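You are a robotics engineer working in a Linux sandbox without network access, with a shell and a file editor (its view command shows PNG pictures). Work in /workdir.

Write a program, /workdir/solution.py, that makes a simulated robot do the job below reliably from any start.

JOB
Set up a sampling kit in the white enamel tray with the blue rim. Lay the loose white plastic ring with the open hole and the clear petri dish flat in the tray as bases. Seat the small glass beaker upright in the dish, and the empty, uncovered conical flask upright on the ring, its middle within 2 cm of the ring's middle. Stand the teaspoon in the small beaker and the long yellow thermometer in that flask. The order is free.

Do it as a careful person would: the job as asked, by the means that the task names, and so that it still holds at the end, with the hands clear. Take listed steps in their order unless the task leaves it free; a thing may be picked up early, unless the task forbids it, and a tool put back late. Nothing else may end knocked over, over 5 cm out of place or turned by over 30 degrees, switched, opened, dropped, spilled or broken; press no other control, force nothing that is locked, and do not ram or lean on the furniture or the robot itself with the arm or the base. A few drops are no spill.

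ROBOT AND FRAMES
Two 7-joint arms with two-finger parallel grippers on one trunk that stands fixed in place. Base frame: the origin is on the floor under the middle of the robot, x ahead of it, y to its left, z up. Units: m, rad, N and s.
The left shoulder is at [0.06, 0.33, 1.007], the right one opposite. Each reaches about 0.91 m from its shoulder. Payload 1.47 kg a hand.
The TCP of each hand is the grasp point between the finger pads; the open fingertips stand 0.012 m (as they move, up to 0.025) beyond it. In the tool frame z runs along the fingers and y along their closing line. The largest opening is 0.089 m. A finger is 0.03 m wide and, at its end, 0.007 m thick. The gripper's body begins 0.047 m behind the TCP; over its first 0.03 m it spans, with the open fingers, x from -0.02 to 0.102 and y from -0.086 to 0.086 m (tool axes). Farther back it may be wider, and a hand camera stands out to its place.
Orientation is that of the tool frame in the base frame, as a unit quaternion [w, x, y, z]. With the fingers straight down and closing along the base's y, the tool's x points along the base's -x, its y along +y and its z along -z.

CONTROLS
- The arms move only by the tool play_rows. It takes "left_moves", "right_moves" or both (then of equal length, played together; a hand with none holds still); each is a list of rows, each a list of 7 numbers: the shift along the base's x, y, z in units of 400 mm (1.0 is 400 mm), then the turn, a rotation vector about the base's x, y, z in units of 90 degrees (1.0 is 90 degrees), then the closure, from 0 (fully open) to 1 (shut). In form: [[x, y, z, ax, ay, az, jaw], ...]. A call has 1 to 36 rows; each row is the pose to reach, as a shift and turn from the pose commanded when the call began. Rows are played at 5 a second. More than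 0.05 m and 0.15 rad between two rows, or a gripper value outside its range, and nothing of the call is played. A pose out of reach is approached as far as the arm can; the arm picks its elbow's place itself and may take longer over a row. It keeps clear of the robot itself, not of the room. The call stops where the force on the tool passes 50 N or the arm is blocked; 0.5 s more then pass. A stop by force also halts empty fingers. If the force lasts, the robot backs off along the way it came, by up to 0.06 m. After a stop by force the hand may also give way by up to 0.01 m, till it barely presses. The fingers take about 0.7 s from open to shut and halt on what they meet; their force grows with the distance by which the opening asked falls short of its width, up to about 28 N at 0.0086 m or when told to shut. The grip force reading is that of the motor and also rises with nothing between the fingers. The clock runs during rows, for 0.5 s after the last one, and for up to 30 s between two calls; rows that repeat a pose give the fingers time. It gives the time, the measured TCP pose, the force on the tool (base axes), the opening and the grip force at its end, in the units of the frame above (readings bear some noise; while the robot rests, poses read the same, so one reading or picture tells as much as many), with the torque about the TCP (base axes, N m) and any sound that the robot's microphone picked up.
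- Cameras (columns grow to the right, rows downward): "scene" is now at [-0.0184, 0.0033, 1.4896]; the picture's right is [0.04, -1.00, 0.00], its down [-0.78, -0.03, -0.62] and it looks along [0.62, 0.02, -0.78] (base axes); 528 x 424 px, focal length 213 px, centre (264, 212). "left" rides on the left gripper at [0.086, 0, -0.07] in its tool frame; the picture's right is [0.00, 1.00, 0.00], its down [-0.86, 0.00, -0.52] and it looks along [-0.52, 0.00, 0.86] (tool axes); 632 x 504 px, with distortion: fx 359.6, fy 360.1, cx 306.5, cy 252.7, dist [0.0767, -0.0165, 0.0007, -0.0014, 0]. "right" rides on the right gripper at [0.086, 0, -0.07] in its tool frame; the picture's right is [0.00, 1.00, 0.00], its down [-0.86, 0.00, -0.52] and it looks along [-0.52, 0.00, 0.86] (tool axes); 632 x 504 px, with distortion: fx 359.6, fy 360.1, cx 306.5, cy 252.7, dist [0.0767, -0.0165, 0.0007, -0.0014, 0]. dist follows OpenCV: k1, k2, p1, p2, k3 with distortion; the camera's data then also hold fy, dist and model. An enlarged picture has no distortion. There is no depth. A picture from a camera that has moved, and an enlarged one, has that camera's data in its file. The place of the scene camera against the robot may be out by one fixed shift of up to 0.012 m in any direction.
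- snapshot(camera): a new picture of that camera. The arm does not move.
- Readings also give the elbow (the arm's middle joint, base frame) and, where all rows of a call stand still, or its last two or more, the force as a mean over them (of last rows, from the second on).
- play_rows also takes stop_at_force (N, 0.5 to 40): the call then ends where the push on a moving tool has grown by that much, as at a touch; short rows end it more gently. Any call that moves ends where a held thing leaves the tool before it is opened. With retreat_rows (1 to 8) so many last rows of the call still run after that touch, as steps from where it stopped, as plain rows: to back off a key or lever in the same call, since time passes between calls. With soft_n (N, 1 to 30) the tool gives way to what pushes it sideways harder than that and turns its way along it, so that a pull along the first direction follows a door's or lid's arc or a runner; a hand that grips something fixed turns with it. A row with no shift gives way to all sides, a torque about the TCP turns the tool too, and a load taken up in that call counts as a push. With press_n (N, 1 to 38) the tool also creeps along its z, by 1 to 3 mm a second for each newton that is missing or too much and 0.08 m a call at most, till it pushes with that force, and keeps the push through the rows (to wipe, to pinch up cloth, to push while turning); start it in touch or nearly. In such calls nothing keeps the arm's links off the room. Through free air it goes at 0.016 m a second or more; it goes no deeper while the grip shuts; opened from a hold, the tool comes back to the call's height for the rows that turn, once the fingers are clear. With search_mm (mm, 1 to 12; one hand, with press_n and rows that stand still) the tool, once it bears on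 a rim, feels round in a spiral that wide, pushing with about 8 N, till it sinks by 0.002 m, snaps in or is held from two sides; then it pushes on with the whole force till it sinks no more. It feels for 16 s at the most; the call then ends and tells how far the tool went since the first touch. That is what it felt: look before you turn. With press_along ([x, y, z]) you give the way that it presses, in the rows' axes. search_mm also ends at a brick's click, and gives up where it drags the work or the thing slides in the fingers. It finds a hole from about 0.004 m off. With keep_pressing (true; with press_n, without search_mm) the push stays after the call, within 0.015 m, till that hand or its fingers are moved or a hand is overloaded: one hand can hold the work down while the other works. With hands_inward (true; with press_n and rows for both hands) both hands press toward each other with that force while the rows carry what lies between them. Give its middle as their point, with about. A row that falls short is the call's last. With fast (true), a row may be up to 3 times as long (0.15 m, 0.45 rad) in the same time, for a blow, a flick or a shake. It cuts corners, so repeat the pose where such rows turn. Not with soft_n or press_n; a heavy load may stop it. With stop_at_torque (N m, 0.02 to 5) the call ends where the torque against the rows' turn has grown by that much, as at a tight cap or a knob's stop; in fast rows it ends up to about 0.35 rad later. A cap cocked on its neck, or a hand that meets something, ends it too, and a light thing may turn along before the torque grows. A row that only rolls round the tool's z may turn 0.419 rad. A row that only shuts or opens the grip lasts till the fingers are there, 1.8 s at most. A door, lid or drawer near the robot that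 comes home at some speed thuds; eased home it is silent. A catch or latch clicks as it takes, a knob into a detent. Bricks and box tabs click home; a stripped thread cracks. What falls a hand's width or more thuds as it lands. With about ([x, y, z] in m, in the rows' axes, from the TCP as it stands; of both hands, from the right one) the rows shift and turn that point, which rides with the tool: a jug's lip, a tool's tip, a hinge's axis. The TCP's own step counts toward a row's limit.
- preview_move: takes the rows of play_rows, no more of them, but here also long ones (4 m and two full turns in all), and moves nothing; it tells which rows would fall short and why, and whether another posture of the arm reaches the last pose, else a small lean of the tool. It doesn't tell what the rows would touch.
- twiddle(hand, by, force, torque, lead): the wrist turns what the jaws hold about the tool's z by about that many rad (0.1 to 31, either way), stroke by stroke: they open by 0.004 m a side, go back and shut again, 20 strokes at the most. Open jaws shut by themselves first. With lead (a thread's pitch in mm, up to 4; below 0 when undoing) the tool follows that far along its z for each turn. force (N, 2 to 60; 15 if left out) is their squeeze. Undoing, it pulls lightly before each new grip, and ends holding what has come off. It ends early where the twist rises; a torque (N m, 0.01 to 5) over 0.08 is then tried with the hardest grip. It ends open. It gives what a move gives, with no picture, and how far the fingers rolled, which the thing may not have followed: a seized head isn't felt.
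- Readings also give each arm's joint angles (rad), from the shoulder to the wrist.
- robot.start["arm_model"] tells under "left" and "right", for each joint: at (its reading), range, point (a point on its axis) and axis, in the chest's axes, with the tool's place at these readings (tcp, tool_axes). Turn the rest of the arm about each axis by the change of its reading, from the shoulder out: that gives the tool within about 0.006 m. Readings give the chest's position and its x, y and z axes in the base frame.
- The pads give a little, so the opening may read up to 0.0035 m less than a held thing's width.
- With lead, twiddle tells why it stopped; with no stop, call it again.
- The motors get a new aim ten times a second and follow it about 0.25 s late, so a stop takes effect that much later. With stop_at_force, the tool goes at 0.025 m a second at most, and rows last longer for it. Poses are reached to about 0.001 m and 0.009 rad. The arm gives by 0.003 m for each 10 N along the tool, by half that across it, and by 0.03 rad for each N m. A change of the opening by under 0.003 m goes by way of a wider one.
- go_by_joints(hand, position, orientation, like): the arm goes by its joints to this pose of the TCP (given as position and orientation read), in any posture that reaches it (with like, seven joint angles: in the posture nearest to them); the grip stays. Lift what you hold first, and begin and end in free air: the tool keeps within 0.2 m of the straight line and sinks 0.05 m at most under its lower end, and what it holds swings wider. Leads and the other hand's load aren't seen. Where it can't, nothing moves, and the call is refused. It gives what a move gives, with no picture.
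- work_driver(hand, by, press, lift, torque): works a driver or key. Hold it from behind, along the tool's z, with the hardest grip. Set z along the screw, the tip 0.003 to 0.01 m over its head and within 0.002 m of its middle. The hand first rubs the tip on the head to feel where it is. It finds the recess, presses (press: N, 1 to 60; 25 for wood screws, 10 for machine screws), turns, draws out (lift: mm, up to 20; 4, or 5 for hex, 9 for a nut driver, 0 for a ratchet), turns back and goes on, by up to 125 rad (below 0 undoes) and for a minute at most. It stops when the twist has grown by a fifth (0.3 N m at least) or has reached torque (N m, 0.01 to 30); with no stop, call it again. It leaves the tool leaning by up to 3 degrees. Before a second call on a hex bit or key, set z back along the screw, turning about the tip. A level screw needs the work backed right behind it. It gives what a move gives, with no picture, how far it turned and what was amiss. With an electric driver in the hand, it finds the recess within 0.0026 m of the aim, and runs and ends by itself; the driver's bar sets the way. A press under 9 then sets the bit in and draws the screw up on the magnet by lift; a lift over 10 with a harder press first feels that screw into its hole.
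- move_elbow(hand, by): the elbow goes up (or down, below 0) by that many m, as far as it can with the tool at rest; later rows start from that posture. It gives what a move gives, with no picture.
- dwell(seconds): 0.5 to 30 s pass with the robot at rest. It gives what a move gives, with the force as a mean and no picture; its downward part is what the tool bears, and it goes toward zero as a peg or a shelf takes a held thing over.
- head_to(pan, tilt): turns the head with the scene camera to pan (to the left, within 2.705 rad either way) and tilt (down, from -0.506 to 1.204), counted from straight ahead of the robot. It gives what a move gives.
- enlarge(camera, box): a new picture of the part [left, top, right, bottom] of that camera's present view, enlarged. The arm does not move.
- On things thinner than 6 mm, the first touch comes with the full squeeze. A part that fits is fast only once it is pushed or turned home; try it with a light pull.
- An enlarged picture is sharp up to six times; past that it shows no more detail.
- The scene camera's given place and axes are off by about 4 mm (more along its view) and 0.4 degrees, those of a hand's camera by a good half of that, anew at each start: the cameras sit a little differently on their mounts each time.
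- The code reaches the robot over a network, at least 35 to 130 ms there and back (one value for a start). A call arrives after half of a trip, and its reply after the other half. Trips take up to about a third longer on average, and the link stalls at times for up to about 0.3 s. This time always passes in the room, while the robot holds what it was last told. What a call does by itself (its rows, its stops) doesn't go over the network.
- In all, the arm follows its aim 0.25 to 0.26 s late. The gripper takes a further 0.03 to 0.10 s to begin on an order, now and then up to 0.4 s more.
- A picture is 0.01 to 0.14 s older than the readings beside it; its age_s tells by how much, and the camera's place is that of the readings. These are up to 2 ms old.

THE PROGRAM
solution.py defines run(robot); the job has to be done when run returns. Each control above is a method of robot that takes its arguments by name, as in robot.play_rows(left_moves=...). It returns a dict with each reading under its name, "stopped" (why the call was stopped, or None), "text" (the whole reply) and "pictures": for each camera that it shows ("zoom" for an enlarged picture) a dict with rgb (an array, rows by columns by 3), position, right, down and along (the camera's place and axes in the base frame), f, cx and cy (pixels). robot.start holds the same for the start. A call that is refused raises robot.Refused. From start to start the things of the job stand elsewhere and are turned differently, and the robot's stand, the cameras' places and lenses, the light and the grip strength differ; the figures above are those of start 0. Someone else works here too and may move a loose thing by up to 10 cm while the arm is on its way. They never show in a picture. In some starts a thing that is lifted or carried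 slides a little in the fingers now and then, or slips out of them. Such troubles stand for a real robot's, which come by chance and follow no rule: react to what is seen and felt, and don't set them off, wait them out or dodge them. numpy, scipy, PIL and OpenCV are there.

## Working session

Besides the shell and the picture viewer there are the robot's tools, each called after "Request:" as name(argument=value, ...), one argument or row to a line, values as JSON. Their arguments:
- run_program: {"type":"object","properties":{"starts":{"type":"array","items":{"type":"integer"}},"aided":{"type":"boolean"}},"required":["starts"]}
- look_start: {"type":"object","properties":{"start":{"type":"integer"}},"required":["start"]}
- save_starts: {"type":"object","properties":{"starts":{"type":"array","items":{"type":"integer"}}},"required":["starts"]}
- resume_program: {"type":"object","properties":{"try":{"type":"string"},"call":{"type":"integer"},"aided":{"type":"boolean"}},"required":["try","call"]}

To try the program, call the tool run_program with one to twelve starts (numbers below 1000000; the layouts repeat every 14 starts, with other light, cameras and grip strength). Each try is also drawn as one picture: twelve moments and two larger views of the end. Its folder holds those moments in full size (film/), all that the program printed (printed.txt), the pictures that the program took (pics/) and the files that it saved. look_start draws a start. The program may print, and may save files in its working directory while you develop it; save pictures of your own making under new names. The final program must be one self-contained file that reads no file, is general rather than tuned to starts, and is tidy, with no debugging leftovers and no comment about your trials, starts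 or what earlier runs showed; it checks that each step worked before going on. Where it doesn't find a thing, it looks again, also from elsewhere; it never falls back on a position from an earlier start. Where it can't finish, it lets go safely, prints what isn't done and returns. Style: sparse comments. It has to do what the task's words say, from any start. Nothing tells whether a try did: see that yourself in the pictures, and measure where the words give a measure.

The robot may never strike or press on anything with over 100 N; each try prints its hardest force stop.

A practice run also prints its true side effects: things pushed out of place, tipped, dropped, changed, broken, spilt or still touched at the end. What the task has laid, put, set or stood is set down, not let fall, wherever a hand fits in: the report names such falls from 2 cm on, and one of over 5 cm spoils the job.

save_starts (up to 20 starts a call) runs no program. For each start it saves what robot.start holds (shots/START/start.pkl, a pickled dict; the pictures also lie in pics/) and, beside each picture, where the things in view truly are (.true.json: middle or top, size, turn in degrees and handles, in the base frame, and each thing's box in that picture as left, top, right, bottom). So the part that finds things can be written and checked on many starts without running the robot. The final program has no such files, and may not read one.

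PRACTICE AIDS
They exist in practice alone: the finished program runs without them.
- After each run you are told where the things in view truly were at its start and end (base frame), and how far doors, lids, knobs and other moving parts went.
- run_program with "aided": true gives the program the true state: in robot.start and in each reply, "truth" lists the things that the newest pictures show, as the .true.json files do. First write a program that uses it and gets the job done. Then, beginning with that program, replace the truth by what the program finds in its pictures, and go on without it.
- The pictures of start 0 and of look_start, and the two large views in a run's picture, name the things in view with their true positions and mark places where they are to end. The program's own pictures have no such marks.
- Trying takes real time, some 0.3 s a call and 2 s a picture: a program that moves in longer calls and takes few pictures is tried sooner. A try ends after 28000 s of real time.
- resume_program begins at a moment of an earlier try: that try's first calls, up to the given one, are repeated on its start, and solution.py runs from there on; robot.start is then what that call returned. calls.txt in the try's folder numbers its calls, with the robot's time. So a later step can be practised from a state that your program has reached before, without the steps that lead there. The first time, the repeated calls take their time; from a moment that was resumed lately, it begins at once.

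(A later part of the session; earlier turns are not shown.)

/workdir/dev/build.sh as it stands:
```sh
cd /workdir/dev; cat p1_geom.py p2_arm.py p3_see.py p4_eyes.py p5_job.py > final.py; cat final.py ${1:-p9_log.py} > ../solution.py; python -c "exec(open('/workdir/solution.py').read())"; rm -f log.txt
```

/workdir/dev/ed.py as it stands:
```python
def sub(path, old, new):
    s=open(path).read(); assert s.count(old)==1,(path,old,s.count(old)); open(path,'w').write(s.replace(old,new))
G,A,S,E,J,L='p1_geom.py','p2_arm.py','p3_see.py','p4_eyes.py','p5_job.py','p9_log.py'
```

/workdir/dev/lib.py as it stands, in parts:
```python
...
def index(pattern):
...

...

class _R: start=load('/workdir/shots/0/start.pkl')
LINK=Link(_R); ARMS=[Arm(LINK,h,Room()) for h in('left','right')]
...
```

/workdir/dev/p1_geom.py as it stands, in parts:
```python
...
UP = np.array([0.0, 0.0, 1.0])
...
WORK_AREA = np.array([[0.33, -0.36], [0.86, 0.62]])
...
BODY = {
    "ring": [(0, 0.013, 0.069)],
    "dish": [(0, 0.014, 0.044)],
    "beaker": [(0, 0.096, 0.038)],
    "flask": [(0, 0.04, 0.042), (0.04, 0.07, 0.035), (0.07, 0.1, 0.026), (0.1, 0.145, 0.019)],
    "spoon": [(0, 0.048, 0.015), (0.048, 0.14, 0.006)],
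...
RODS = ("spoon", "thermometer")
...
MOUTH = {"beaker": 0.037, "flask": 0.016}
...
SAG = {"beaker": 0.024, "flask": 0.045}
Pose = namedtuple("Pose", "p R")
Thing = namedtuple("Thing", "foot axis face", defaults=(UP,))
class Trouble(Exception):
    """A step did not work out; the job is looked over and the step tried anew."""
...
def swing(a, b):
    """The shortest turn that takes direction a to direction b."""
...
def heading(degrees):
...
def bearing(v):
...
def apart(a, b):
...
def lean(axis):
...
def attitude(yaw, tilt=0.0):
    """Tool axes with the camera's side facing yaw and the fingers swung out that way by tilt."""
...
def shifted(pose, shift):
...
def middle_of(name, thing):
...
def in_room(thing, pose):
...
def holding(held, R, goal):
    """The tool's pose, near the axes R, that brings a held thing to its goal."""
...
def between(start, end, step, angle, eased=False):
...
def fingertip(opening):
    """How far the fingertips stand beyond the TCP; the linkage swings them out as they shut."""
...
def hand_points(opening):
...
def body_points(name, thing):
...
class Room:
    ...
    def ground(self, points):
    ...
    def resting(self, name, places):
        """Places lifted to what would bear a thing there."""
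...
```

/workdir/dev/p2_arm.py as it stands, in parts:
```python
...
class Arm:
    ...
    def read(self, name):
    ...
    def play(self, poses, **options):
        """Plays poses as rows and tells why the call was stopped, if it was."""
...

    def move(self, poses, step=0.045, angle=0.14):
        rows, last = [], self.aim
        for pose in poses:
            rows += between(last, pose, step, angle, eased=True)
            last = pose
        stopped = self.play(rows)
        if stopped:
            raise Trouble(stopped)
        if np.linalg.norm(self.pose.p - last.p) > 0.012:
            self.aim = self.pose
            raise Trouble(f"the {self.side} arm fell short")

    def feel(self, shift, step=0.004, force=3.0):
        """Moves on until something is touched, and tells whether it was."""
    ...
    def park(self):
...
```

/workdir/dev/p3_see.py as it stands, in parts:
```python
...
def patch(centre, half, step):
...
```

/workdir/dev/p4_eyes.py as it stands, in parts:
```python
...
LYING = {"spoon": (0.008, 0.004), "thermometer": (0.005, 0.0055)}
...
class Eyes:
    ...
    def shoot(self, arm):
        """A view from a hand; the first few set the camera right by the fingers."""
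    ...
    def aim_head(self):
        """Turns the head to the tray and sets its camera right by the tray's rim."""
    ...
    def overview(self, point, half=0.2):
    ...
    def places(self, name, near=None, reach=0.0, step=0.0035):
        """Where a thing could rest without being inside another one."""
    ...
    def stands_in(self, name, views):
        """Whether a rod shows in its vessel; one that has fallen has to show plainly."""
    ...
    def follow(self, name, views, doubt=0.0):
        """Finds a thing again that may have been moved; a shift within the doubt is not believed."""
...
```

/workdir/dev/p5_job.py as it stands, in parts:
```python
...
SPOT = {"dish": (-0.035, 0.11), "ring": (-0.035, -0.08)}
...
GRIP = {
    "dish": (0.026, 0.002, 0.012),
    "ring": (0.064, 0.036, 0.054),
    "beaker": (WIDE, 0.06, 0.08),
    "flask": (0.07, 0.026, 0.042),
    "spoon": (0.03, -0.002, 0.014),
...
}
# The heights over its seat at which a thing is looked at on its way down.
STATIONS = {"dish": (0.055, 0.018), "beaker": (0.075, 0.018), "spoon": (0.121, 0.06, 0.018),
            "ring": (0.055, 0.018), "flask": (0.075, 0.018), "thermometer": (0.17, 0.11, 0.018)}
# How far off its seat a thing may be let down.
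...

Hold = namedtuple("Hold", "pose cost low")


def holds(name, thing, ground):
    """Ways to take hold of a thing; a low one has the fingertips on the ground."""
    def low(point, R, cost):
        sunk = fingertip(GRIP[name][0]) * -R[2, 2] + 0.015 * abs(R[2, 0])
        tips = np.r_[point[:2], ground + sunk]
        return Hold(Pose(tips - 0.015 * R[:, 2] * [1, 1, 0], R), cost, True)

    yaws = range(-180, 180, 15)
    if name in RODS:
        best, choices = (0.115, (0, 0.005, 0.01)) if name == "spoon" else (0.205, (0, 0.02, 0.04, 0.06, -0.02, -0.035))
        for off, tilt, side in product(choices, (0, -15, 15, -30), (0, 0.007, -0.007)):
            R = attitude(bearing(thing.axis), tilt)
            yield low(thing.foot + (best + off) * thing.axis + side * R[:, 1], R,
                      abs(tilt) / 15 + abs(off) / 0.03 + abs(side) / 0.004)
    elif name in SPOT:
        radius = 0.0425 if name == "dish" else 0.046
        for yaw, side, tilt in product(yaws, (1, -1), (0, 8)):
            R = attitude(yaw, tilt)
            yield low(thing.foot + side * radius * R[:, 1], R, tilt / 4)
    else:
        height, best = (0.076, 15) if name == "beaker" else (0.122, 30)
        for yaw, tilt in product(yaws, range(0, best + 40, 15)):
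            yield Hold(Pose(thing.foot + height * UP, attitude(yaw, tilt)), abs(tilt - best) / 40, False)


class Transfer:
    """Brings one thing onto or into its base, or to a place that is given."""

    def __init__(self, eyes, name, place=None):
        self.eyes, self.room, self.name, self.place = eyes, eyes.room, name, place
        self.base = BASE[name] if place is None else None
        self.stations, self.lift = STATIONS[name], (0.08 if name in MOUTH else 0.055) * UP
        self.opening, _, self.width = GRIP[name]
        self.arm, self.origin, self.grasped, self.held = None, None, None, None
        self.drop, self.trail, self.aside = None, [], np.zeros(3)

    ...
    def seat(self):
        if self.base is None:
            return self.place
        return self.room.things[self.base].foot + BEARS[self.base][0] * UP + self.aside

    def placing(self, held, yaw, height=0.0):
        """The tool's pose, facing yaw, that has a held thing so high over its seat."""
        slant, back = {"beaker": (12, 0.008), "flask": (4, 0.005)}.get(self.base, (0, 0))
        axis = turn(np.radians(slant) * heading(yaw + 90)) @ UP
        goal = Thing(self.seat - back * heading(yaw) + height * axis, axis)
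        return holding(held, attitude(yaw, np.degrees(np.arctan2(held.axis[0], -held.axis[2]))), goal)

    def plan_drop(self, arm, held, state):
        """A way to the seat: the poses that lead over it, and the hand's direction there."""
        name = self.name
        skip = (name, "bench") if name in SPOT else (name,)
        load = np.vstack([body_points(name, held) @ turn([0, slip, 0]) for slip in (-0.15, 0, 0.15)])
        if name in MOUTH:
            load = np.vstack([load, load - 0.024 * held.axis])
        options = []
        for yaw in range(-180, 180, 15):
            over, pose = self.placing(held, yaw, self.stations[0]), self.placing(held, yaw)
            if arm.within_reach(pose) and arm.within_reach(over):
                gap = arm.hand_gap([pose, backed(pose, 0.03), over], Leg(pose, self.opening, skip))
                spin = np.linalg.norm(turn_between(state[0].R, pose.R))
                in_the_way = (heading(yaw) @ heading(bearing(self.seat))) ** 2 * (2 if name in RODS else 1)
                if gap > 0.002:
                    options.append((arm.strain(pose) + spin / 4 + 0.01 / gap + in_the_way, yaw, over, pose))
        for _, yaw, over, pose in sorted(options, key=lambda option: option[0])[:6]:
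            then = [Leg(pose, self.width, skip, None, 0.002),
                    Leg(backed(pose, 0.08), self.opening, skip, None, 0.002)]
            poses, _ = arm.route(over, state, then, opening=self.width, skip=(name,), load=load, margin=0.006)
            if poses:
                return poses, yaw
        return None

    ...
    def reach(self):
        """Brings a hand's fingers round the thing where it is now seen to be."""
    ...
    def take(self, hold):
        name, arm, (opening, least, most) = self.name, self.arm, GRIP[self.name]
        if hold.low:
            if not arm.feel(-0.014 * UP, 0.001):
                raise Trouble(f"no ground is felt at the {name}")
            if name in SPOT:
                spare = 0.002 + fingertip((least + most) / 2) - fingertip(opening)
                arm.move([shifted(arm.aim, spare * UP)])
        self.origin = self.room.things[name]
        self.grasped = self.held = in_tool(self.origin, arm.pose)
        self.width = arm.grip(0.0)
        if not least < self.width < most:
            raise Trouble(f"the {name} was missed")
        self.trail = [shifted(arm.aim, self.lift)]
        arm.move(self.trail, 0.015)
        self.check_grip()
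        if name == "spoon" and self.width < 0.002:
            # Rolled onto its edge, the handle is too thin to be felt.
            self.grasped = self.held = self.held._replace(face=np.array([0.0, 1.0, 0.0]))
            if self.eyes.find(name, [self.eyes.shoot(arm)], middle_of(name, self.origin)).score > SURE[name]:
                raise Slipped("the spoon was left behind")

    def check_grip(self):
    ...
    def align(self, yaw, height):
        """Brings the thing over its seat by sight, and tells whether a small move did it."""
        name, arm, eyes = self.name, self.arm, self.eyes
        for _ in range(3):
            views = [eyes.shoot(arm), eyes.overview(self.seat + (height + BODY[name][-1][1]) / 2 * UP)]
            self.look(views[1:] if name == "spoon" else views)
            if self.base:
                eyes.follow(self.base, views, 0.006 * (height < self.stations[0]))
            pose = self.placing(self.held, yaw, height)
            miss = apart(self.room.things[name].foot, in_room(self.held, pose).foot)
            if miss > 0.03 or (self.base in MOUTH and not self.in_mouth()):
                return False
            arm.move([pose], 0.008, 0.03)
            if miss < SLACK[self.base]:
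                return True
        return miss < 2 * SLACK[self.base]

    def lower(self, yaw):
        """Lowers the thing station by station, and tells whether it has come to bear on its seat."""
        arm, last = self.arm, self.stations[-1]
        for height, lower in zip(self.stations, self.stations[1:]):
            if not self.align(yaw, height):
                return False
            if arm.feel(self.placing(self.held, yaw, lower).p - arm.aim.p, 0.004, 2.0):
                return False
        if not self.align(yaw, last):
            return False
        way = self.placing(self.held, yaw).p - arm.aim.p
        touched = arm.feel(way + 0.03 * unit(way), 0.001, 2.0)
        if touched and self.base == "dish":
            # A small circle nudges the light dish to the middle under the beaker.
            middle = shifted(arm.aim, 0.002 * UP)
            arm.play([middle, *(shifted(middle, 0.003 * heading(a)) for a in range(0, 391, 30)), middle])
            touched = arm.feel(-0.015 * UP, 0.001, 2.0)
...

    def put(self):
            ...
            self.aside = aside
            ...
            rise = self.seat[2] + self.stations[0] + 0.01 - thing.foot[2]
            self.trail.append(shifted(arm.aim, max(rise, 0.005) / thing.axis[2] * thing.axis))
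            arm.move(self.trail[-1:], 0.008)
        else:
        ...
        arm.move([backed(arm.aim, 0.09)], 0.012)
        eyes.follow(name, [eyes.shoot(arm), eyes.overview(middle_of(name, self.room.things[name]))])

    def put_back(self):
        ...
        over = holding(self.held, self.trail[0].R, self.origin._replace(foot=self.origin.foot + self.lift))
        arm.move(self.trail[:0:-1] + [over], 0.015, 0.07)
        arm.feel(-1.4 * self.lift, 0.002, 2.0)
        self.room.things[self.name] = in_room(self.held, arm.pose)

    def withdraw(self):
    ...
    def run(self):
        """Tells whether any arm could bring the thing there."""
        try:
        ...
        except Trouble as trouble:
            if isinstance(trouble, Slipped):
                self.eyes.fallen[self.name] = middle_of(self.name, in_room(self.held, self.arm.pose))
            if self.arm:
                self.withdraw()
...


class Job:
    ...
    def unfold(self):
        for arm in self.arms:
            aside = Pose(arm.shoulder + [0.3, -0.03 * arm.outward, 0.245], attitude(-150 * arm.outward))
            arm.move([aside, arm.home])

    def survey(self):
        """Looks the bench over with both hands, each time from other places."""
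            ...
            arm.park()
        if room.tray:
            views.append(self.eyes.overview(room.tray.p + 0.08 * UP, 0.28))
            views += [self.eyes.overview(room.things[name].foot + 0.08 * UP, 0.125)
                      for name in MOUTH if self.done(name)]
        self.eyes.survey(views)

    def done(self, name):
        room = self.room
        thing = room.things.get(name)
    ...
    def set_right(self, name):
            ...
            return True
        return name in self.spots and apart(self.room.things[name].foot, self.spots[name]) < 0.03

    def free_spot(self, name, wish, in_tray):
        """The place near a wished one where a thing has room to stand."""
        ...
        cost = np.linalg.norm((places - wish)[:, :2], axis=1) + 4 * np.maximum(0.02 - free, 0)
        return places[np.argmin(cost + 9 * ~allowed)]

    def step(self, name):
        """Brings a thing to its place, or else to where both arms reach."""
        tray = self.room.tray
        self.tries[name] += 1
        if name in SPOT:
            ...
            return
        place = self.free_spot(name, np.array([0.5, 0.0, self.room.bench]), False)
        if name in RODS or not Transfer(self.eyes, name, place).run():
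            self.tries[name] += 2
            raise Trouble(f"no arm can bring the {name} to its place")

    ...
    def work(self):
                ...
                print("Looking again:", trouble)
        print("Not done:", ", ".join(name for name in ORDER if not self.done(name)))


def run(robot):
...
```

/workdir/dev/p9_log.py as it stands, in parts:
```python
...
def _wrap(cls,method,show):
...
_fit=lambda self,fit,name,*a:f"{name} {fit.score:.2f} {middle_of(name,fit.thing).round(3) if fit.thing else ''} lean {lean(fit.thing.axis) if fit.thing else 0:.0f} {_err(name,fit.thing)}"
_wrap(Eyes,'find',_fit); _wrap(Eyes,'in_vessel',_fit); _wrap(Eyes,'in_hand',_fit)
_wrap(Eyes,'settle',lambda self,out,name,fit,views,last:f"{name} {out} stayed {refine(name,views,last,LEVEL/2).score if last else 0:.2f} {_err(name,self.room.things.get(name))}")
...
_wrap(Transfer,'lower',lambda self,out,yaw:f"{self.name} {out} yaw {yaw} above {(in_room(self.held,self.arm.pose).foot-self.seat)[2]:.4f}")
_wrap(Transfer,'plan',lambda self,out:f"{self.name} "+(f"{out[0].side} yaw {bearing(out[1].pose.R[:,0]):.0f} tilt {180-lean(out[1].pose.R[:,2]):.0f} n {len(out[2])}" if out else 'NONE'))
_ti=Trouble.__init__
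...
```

```bash
cd /workdir/dev; wc -l p4_eyes.py p4_v14.py p5_job.py p5_v14.py; grep -n "SAG\|suppress\|copy" p1_geom.py p2_arm.py p3_see.py | cut -c1-140; tail -5 p4_eyes.py; grep -n "def " p4_eyes.py | cut -c1-110; diff p5_job.py p5_v14.py && echo p5 same
```

```text
  240 p4_eyes.py
  182 p4_v14.py
  396 p5_job.py
  396 p5_v14.py
 1214 total
p1_geom.py:7:from contextlib import suppress
p1_geom.py:8:from copy import copy
p1_geom.py:50:SAG = {"beaker": 0.024, "flask": 0.045}
p2_arm.py:234:            with suppress(Trouble):
p3_see.py:50:        """A copy in which the lines of a drawing are hidden."""
p3_see.py:51:        view = copy(self)
p3_see.py:52:        view.open = self.open.copy()
            things[name] = last
        return things[name]

    def still_there(self, name, views):
        return refine(name, views, self.room.things[name], LEVEL / 2).score > 0.4 * SURE[name]
17:def loose(name):
25:    def __init__(self, link, room, arms):
34:    def view(self, picture, camera):
41:    def shoot(self, arm):
49:    def zoom(self, point, half):
56:    def aim_head(self):
64:    def overview(self, point, half=0.2):
67:    def area(self, near, reach, step):
75:    def places(self, name, near=None, reach=0.0, step=0.0035):
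87:    def standing(self, name, views, places):
91:    def lying(self, name, views, places, rises=(0.0,)):
110:    def askew(self, name, views, near, reach):
120:    def in_vessel(self, name, views):
134:    def in_hand(self, name, views, pose, grasped, last):
152:    def find(self, name, views, near=None, reach=0.0):
159:    def obstacles(self, views):
173:    def survey(self, views):
189:    def locate(self, name, views, last):
207:    def stands_in(self, name, views):
216:    def settle(self, name, fit, views, last):
229:    def follow(self, name, views, doubt=0.0):
239:    def still_there(self, name, views):
p5 same
```

```bash
cd /workdir/dev; export OMP_NUM_THREADS=1; cat > e4.py <<'E'
from ed import *
s=open(J).read()
a=s.index('def holds('); b=s.index('class Transfer')
s=s[:a]+'''def tips_at(name, point, R):
    """The tool's pose that has its pads round a point and the lowest fingertip at its height."""
    sunk = fingertip(GRIP[name][0]) * -R[2, 2] + 0.015 * abs(R[2, 0])
    return Pose(point + sunk * UP - 0.015 * R[:, 2] * [1, 1, 0], R)


def rod_holds(name, rod, ground, any_way):
    """Holds from which a rod can be stood in its vessel, or any that will move it."""
    spots = GRASPS[name]
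    if any_way:
        spots = np.arange(0.06, BODY[name][-1][1] - 0.01, 0.015)
    best = 0.5 * BODY[name][-1][1] if any_way else spots[0]
    slope = 90 - lean(rod.axis)
    for along, tilt, side, flip in product(spots, (0, -15, 15, -30), (0, 0.007, -0.007), (1, -1)[:1 + any_way]):
        R = attitude(bearing(flip * rod.axis), tilt + flip * slope * (abs(slope) > 4))
        point = rod.foot + along * rod.axis + side * R[:, 1]
        low = point[2] < ground + 0.02
        pose = tips_at(name, np.r_[point[:2], ground if low else point[2] - 0.012], R)
        yield Hold(pose, abs(tilt) / 15 + abs(along - best) / 0.03 + abs(side) / 0.004, low)


def round_holds(name, thing, ground):
    """Holds on the wall of a base or round a glass, turned along with it where it leans."""
    spin, level = swing(UP, thing.axis), lean(thing.axis) < 4
    yaws = np.arange(-180, 180, 15) + (0 if level else bearing(thing.axis))
    if name in SPOT:
        low, radius = level and thing.foot[2] < ground + 0.007, 0.0425 if name == "dish" else 0.046
        for yaw, side, tilt in product(yaws, (1, -1), (0, 8)):
            R = attitude(yaw, tilt)
            pose = tips_at(name, side * radius * R[:, 1] + (ground - thing.foot[2] if low else 0.006) * UP, R)
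            yield Hold(Pose(thing.foot + spin @ pose.p, spin @ R), tilt / 4, low)
    else:
        height, best = (0.076, 15) if name == "beaker" else (0.122, 30)
        for yaw, tilt in product(yaws, range(0, best + 40 if level else 106, 15)):
            pose = Pose(thing.foot + height * thing.axis, spin @ attitude(yaw, tilt))
            yield Hold(pose, abs(tilt - best) / 40, False)


'''+s[b:]
open(J,'w').write(s)
sub(J,'''Hold = namedtuple("Hold", "pose cost low")
''','''# A low hold has the fingertips on the ground.
Hold = namedtuple("Hold", "pose cost low")
''')
sub(J,'''# The heights over its seat''','''# How far from its lower end a rod is taken, the best first.
GRASPS = {"spoon": (0.115, 0.12, 0.125), "thermometer": (0.205, 0.225, 0.245, 0.265, 0.185, 0.17)}
# The heights over its seat''')
sub(J,'''"flask": (0.075, 0.018)''','''"flask": (0.08, 0.018)''')
sub(J,'''    """Brings one thing onto or into its base, or to a place that is given."""
''','''    """Brings one thing onto or into its base, or into a pose that is given."""
''')
sub(J,'''        self.stations, self.lift = STATIONS[name], (0.08 if name in MOUTH else 0.055) * UP
''','''        self.laid = name in RODS and place is not None
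        self.stations = (0.055,) if self.laid else STATIONS[name]
        self.lift = (0.055 + SAG.get(name, 0)) * UP
''')
sub(J,'''            return self.place
''','''            return self.place.foot
''')
sub(J,'''        slant, back = {"beaker"''','''        if self.laid:
            R = attitude(bearing(self.place.axis * held.axis[0]))
            return holding(held, R, Thing(self.seat + height * UP, self.place.axis))
        slant, back = {"beaker"''')
sub(J,'''        skip = (name, "bench") if name in SPOT else (name,)
''','''        skip = (name, "bench") if name in SPOT or self.laid else (name,)
''')
sub(J,'''        if name in MOUTH:
            load = np.vstack([load, load - 0.024 * held.axis])
        options = []
        for yaw in range(-180, 180, 15):
''','''        if name in SAG and lean(self.room.things[name].axis) < 45:
            load = np.vstack([load, load - SAG[name] * held.axis])
        options = []
        for yaw in [0] if self.laid else range(-180, 180, 15):
''')
sub(J,'''        options = []
        for hold, arm in product(holds(name, thing, ground), self.eyes.arms):
''','''        holds = rod_holds(name, thing, ground, self.laid) if name in RODS else round_holds(name, thing, ground)
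        options = []
        for hold, arm in product(holds, self.eyes.arms):
''')
sub(J,'''        self.check_grip()
        if name == "spoon" and''','''        self.check_grip()
        self.eyes.fallen.pop(name, None)
        if name == "spoon" and''')
sub(J,'''        arm, last = self.arm, self.stations[-1]
''','''        arm, last = self.arm, self.stations[-1]
        if self.laid:
            return arm.feel(-(last + 0.015) * UP, 0.002, 2.0)
''')
sub(J,'''        name, arm, eyes = self.name, self.arm, self.eyes
        for attempt, aside in''','''        name, arm, eyes = self.name, self.arm, self.eyes
        if self.base in MOUTH:
            eyes.offered.add(name)
        for attempt, aside in''')
sub(J,'''            self.trail.append(shifted(arm.aim, max(rise, 0.005) / thing.axis[2] * thing.axis))
''','''            way = thing.axis / thing.axis[2] if self.base in MOUTH else UP
            self.trail.append(shifted(arm.aim, max(rise, 0.005) * way))
''')
sub(J,'''        eyes.follow(name, [eyes.shoot(arm), eyes.overview(middle_of(name, self.room.things[name]))])
''','''        views = [eyes.shoot(arm), eyes.overview(middle_of(name, self.room.things[name]))]
        if self.base not in MOUTH:
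            eyes.follow(name, views)
        elif not eyes.stands_in(name, views):
            raise Trouble(f"the {name} is not to be seen in the {self.base}")
''')
sub(J,'''        arm.move(self.trail[:0:-1] + [over], 0.015, 0.07)
        arm.feel(-1.4 * self.lift, 0.002, 2.0)
        self.room.things[self.name] = in_room(self.held, arm.pose)
''','''        self.eyes.offered.discard(self.name)
        arm.play(arm.rows(self.trail[:0:-1] + [over], 0.015, 0.07))
        if not arm.feel((self.room.bench - arm.aim.p[2]) * UP, 0.002, 2.0):
            raise Trouble(f"nothing is felt under the {self.name}")
        self.room.things[self.name] = in_room(self.held, arm.pose)
''')
sub(A,'''    def move(self, poses, step=0.045, angle=0.14):
        rows, last = [], self.aim
        for pose in poses:
            rows += between(last, pose, step, angle, eased=True)
            last = pose
        stopped = self.play(rows)
        if stopped:
            raise Trouble(stopped)
        if np.linalg.norm(self.pose.p - last.p) > 0.012:
''','''    def rows(self, poses, step, angle):
        return [row for start, end in zip([self.aim, *poses], poses)
                for row in between(start, end, step, angle, eased=True)]

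    def move(self, poses, step=0.045, angle=0.14):
        stopped = self.play(self.rows(poses, step, angle))
        if stopped:
            raise Trouble(stopped)
        if np.linalg.norm(self.pose.p - poses[-1].p) > 0.012:
''')
sub(J,'''            if isinstance(trouble, Slipped):
                self.eyes.fallen[self.name] = middle_of(self.name, in_room(self.held, self.arm.pose))
''','''            if isinstance(trouble, Slipped):
                self.eyes.fallen[self.name] = middle_of(self.name, in_room(self.held, self.arm.pose)), 0.13
''')
sub(J,'''        if room.tray:
            views.append(''','''        if self.eyes.head:
            views.append(''')
sub(J,'''        self.eyes.survey(views)
''','''        self.eyes.survey(views)
        if not self.eyes.head:
            self.eyes.aim_head()
''')
sub(J,'''        return name in self.spots and apart(self.room.things[name].foot, self.spots[name]) < 0.03
''','''        return name in self.spots and apart(self.room.things[name].foot, self.spots[name].foot) < 0.03
''')
sub(J,'''        return places[np.argmin(cost + 9 * ~allowed)]

    def step(self, name):
        """Brings a thing to its place, or else to where both arms reach."""
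        tray = self.room.tray
''','''        return Thing(places[np.argmin(cost + 9 * ~allowed)], UP)

    def free_bed(self, name, wish):
        """The pose near a wished place in which a rod lies free for the hand."""
        room, beds = self.room, []
        for place, yaw in product(room.resting(None, patch(wish[:2], (0.1, 0.25), 0.025)), range(-90, 91, 30)):
            rod = Thing(place + LYING[name][0] * UP - BODY[name][-1][1] / 2 * heading(yaw), heading(yaw))
            pose = next(rod_holds(name, rod, place[2], False)).pose
            points = np.vstack([body_points(name, rod), pose.p + hand_points(GRIP[name][0]) @ pose.R.T])
            gap = min(room.gap(points, (name, "bench")).min(), rod.foot[0] - WORK_AREA[0][0])
            beds.append((apart(place, wish) + abs(yaw) / 600 + 30 * max(0.02 - gap, 0), rod))
        return min(beds, key=lambda bed: bed[0])[1]

    def step(self, name):
        """Brings a thing to its place, or else to where it is easier to take."""
        tray, middle = self.room.tray, np.array([0.5, 0.0, self.room.bench])
''')
sub(J,'''        place = self.free_spot(name, np.array([0.5, 0.0, self.room.bench]), False)
        if name in RODS or not Transfer(self.eyes, name, place).run():
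''','''        place = self.free_bed(name, (tray.p + middle) / 2) if name in RODS else self.free_spot(name, middle, False)
        if not Transfer(self.eyes, name, place).run():
''')
sub(J,'''        print("Not done:"''','''        for arm in self.arms:
            with suppress(Trouble):
                arm.park()
        print("Not done:"''')
sub(L,"_wrap(Eyes,'find',_fit); ","_wrap(Eyes,'find',_fit); _wrap(Eyes,'askew',_fit); ")
sub(L,"""f"{self.name} "+(f"{out[0].side}""","""f"{self.name}{' laid' if self.laid else ''} "+(f"{out[0].side}""")
E
python e4.py; sh build.sh; sed -i 's/^class _R: start=load/class _R:\n    Refused=KeyError; start=load/' lib.py; sed -n '/def put_back/,/^class Job/p' p5_job.py
```

```text
    def put_back(self):
        """Sets the thing down where it was taken from, by the way that it came."""
        arm = self.arm
        over = holding(self.held, self.trail[0].R, self.origin._replace(foot=self.origin.foot + self.lift))
        self.eyes.offered.discard(self.name)
        arm.play(arm.rows(self.trail[:0:-1] + [over], 0.015, 0.07))
        if not arm.feel((self.room.bench - arm.aim.p[2]) * UP, 0.002, 2.0):
            raise Trouble(f"nothing is felt under the {self.name}")
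        self.room.things[self.name] = in_room(self.held, arm.pose)

    def withdraw(self):
        arm = self.arm
        arm.grip(self.opening)
        arm.move([shifted(arm.aim, 0.08 * unit(UP - arm.aim.R[:, 2]))], 0.012)

    def carry(self, hold):
        try:
            self.take(hold)
            self.put()
        except Trouble as trouble:
            if self.trail and not isinstance(trouble, Slipped):
                self.put_back()
            raise

    def run(self):
        """Tells whether any arm could bring the thing there."""
        try:
            hold = self.reach()
            if hold:
                self.carry(hold)
        except Trouble as trouble:
            if isinstance(trouble, Slipped):
                self.eyes.fallen[self.name] = middle_of(self.name, in_room(self.held, self.arm.pose)), 0.13
            if self.arm:
                self.withdraw()
            raise
        if self.arm:
            self.arm.park()
        return hold is not None


class Job:
```

```bash
cd /workdir/dev; ls -la; wc -l p*.py; cat build.sh; cat ed.py
```

```text
total 480
drwxr-xr-x 2 agent agent  4096 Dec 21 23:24 .
drwxr-xr-x 7 agent agent  4096 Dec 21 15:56 ..
-rw-r--r-- 1 agent agent  2832 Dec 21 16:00 base.py
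-rw-r--r-- 1 agent agent   201 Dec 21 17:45 build.sh
-rw-r--r-- 1 agent agent   100 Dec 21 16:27 build_true.sh
-rw-r--r-- 1 agent agent  3270 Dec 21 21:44 e1.py
-rw-r--r-- 1 agent agent   706 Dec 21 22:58 e2.py
-rw-r--r-- 1 agent agent  2328 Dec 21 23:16 e3.py
-rw-r--r-- 1 agent agent  9687 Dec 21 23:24 e4.py
-rw-r--r-- 1 agent agent   225 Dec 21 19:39 ed.py
-rw-r--r-- 1 agent agent 76194 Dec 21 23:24 final.py
-rw-r--r-- 1 agent agent  1554 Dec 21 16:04 geo.py
-rw-r--r-- 1 agent agent  2355 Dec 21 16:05 kin.py
-rw-r--r-- 1 agent agent   171 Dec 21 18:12 lg.sh
-rw-r--r-- 1 agent agent  3966 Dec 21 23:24 lib.py
-rw-r--r-- 1 agent agent   627 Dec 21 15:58 mont.py
-rw-r--r-- 1 agent agent   760 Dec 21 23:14 o1.txt
-rw-r--r-- 1 agent agent  1273 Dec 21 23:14 o2.txt
-rw-r--r-- 1 agent agent  9359 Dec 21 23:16 p1_geom.py
-rw-r--r-- 1 agent agent 11324 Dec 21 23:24 p2_arm.py
-rw-r--r-- 1 agent agent 16946 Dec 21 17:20 p3_old.py
-rw-r--r-- 1 agent agent 20218 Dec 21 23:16 p3_see.py
-rw-r--r-- 1 agent agent 13175 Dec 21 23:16 p4_eyes.py
-rw-r--r-- 1 agent agent  2104 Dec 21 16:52 p4_true.py
-rw-r--r-- 1 agent agent  9909 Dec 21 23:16 p4_v14.py
-rw-r--r-- 1 agent agent 22118 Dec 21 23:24 p5_job.py
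-rw-r--r-- 1 agent agent 13900 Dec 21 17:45 p5_old.py
-rw-r--r-- 1 agent agent 19109 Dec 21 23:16 p5_v14.py
-rw-r--r-- 1 agent agent  4880 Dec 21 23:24 p9_log.py
-rw-r--r-- 1 agent agent   372 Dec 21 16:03 pk.py
-rw-r--r-- 1 agent agent   893 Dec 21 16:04 t1.py
-rw-r--r-- 1 agent agent  1588 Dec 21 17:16 t10.py
-rw-r--r-- 1 agent agent  1318 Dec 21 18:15 t11.py
-rw-r--r-- 1 agent agent   960 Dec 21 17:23 t12.py
-rw-r--r-- 1 agent agent   321 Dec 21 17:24 t13.py
-rw-r--r-- 1 agent agent   548 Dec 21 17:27 t14.py
-rw-r--r-- 1 agent agent   529 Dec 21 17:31 t15.py
-rw-r--r-- 1 agent agent  1080 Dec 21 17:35 t16.py
-rw-r--r-- 1 agent agent   526 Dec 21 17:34 t17.py
-rw-r--r-- 1 agent agent   884 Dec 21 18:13 t18.py
-rw-r--r-- 1 agent agent   767 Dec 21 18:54 t19.py
-rw-r--r-- 1 agent agent  1200 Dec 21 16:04 t2.py
-rw-r--r-- 1 agent agent   843 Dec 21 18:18 t20.py
-rw-r--r-- 1 agent agent   782 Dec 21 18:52 t21.py
-rw-r--r-- 1 agent agent  1074 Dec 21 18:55 t22.py
-rw-r--r-- 1 agent agent   273 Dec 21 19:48 t23.py
-rw-r--r-- 1 agent agent   732 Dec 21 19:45 t24.py
-rw-r--r-- 1 agent agent   882 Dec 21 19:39 t25.py
-rw-r--r-- 1 agent agent   467 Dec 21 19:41 t26.py
-rw-r--r-- 1 agent agent  1751 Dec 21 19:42 t27.py
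-rw-r--r-- 1 agent agent   895 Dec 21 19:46 t28.py
-rw-r--r-- 1 agent agent   704 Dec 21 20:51 t29.py
-rw-r--r-- 1 agent agent  2511 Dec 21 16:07 t3.py
-rw-r--r-- 1 agent agent   386 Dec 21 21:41 t30.py
-rw-r--r-- 1 agent agent  1978 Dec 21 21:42 t31.py
-rw-r--r-- 1 agent agent  1270 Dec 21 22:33 t32.py
-rw-r--r-- 1 agent agent   834 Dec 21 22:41 t33.py
-rw-r--r-- 1 agent agent   706 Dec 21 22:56 t34.py
-rw-r--r-- 1 agent agent  1243 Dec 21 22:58 t35.py
-rw-r--r-- 1 agent agent   988 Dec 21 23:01 t36.py
-rw-r--r-- 1 agent agent   526 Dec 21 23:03 t37.py
-rw-r--r-- 1 agent agent  1818 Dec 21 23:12 t38.py
-rw-r--r-- 1 agent agent  1410 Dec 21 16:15 t4.py
-rw-r--r-- 1 agent agent   476 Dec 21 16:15 t5.py
-rw-r--r-- 1 agent agent  1595 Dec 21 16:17 t6.py
-rw-r--r-- 1 agent agent   781 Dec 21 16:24 t7.py
-rw-r--r-- 1 agent agent   828 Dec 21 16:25 t8.py
-rw-r--r-- 1 agent agent  2607 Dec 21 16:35 t9.py
-rw-r--r-- 1 agent agent   301 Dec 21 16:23 v1.py
-rw-r--r-- 1 agent agent   525 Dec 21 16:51 vp.py
   253 p1_geom.py
   237 p2_arm.py
   349 p3_old.py
   401 p3_see.py
   240 p4_eyes.py
    40 p4_true.py
   182 p4_v14.py
   446 p5_job.py
   297 p5_old.py
   396 p5_v14.py
    72 p9_log.py
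     9 pk.py
  2922 total
cd /workdir/dev; cat p1_geom.py p2_arm.py p3_see.py p4_eyes.py p5_job.py > final.py; cat final.py ${1:-p9_log.py} > ../solution.py; python -c "exec(open('/workdir/solution.py').read())"; rm -f log.txt
def sub(path, old, new):
    s=open(path).read(); assert s.count(old)==1,(path,old,s.count(old)); open(path,'w').write(s.replace(old,new))
G,A,S,E,J,L='p1_geom.py','p2_arm.py','p3_see.py','p4_eyes.py','p5_job.py','p9_log.py'
```

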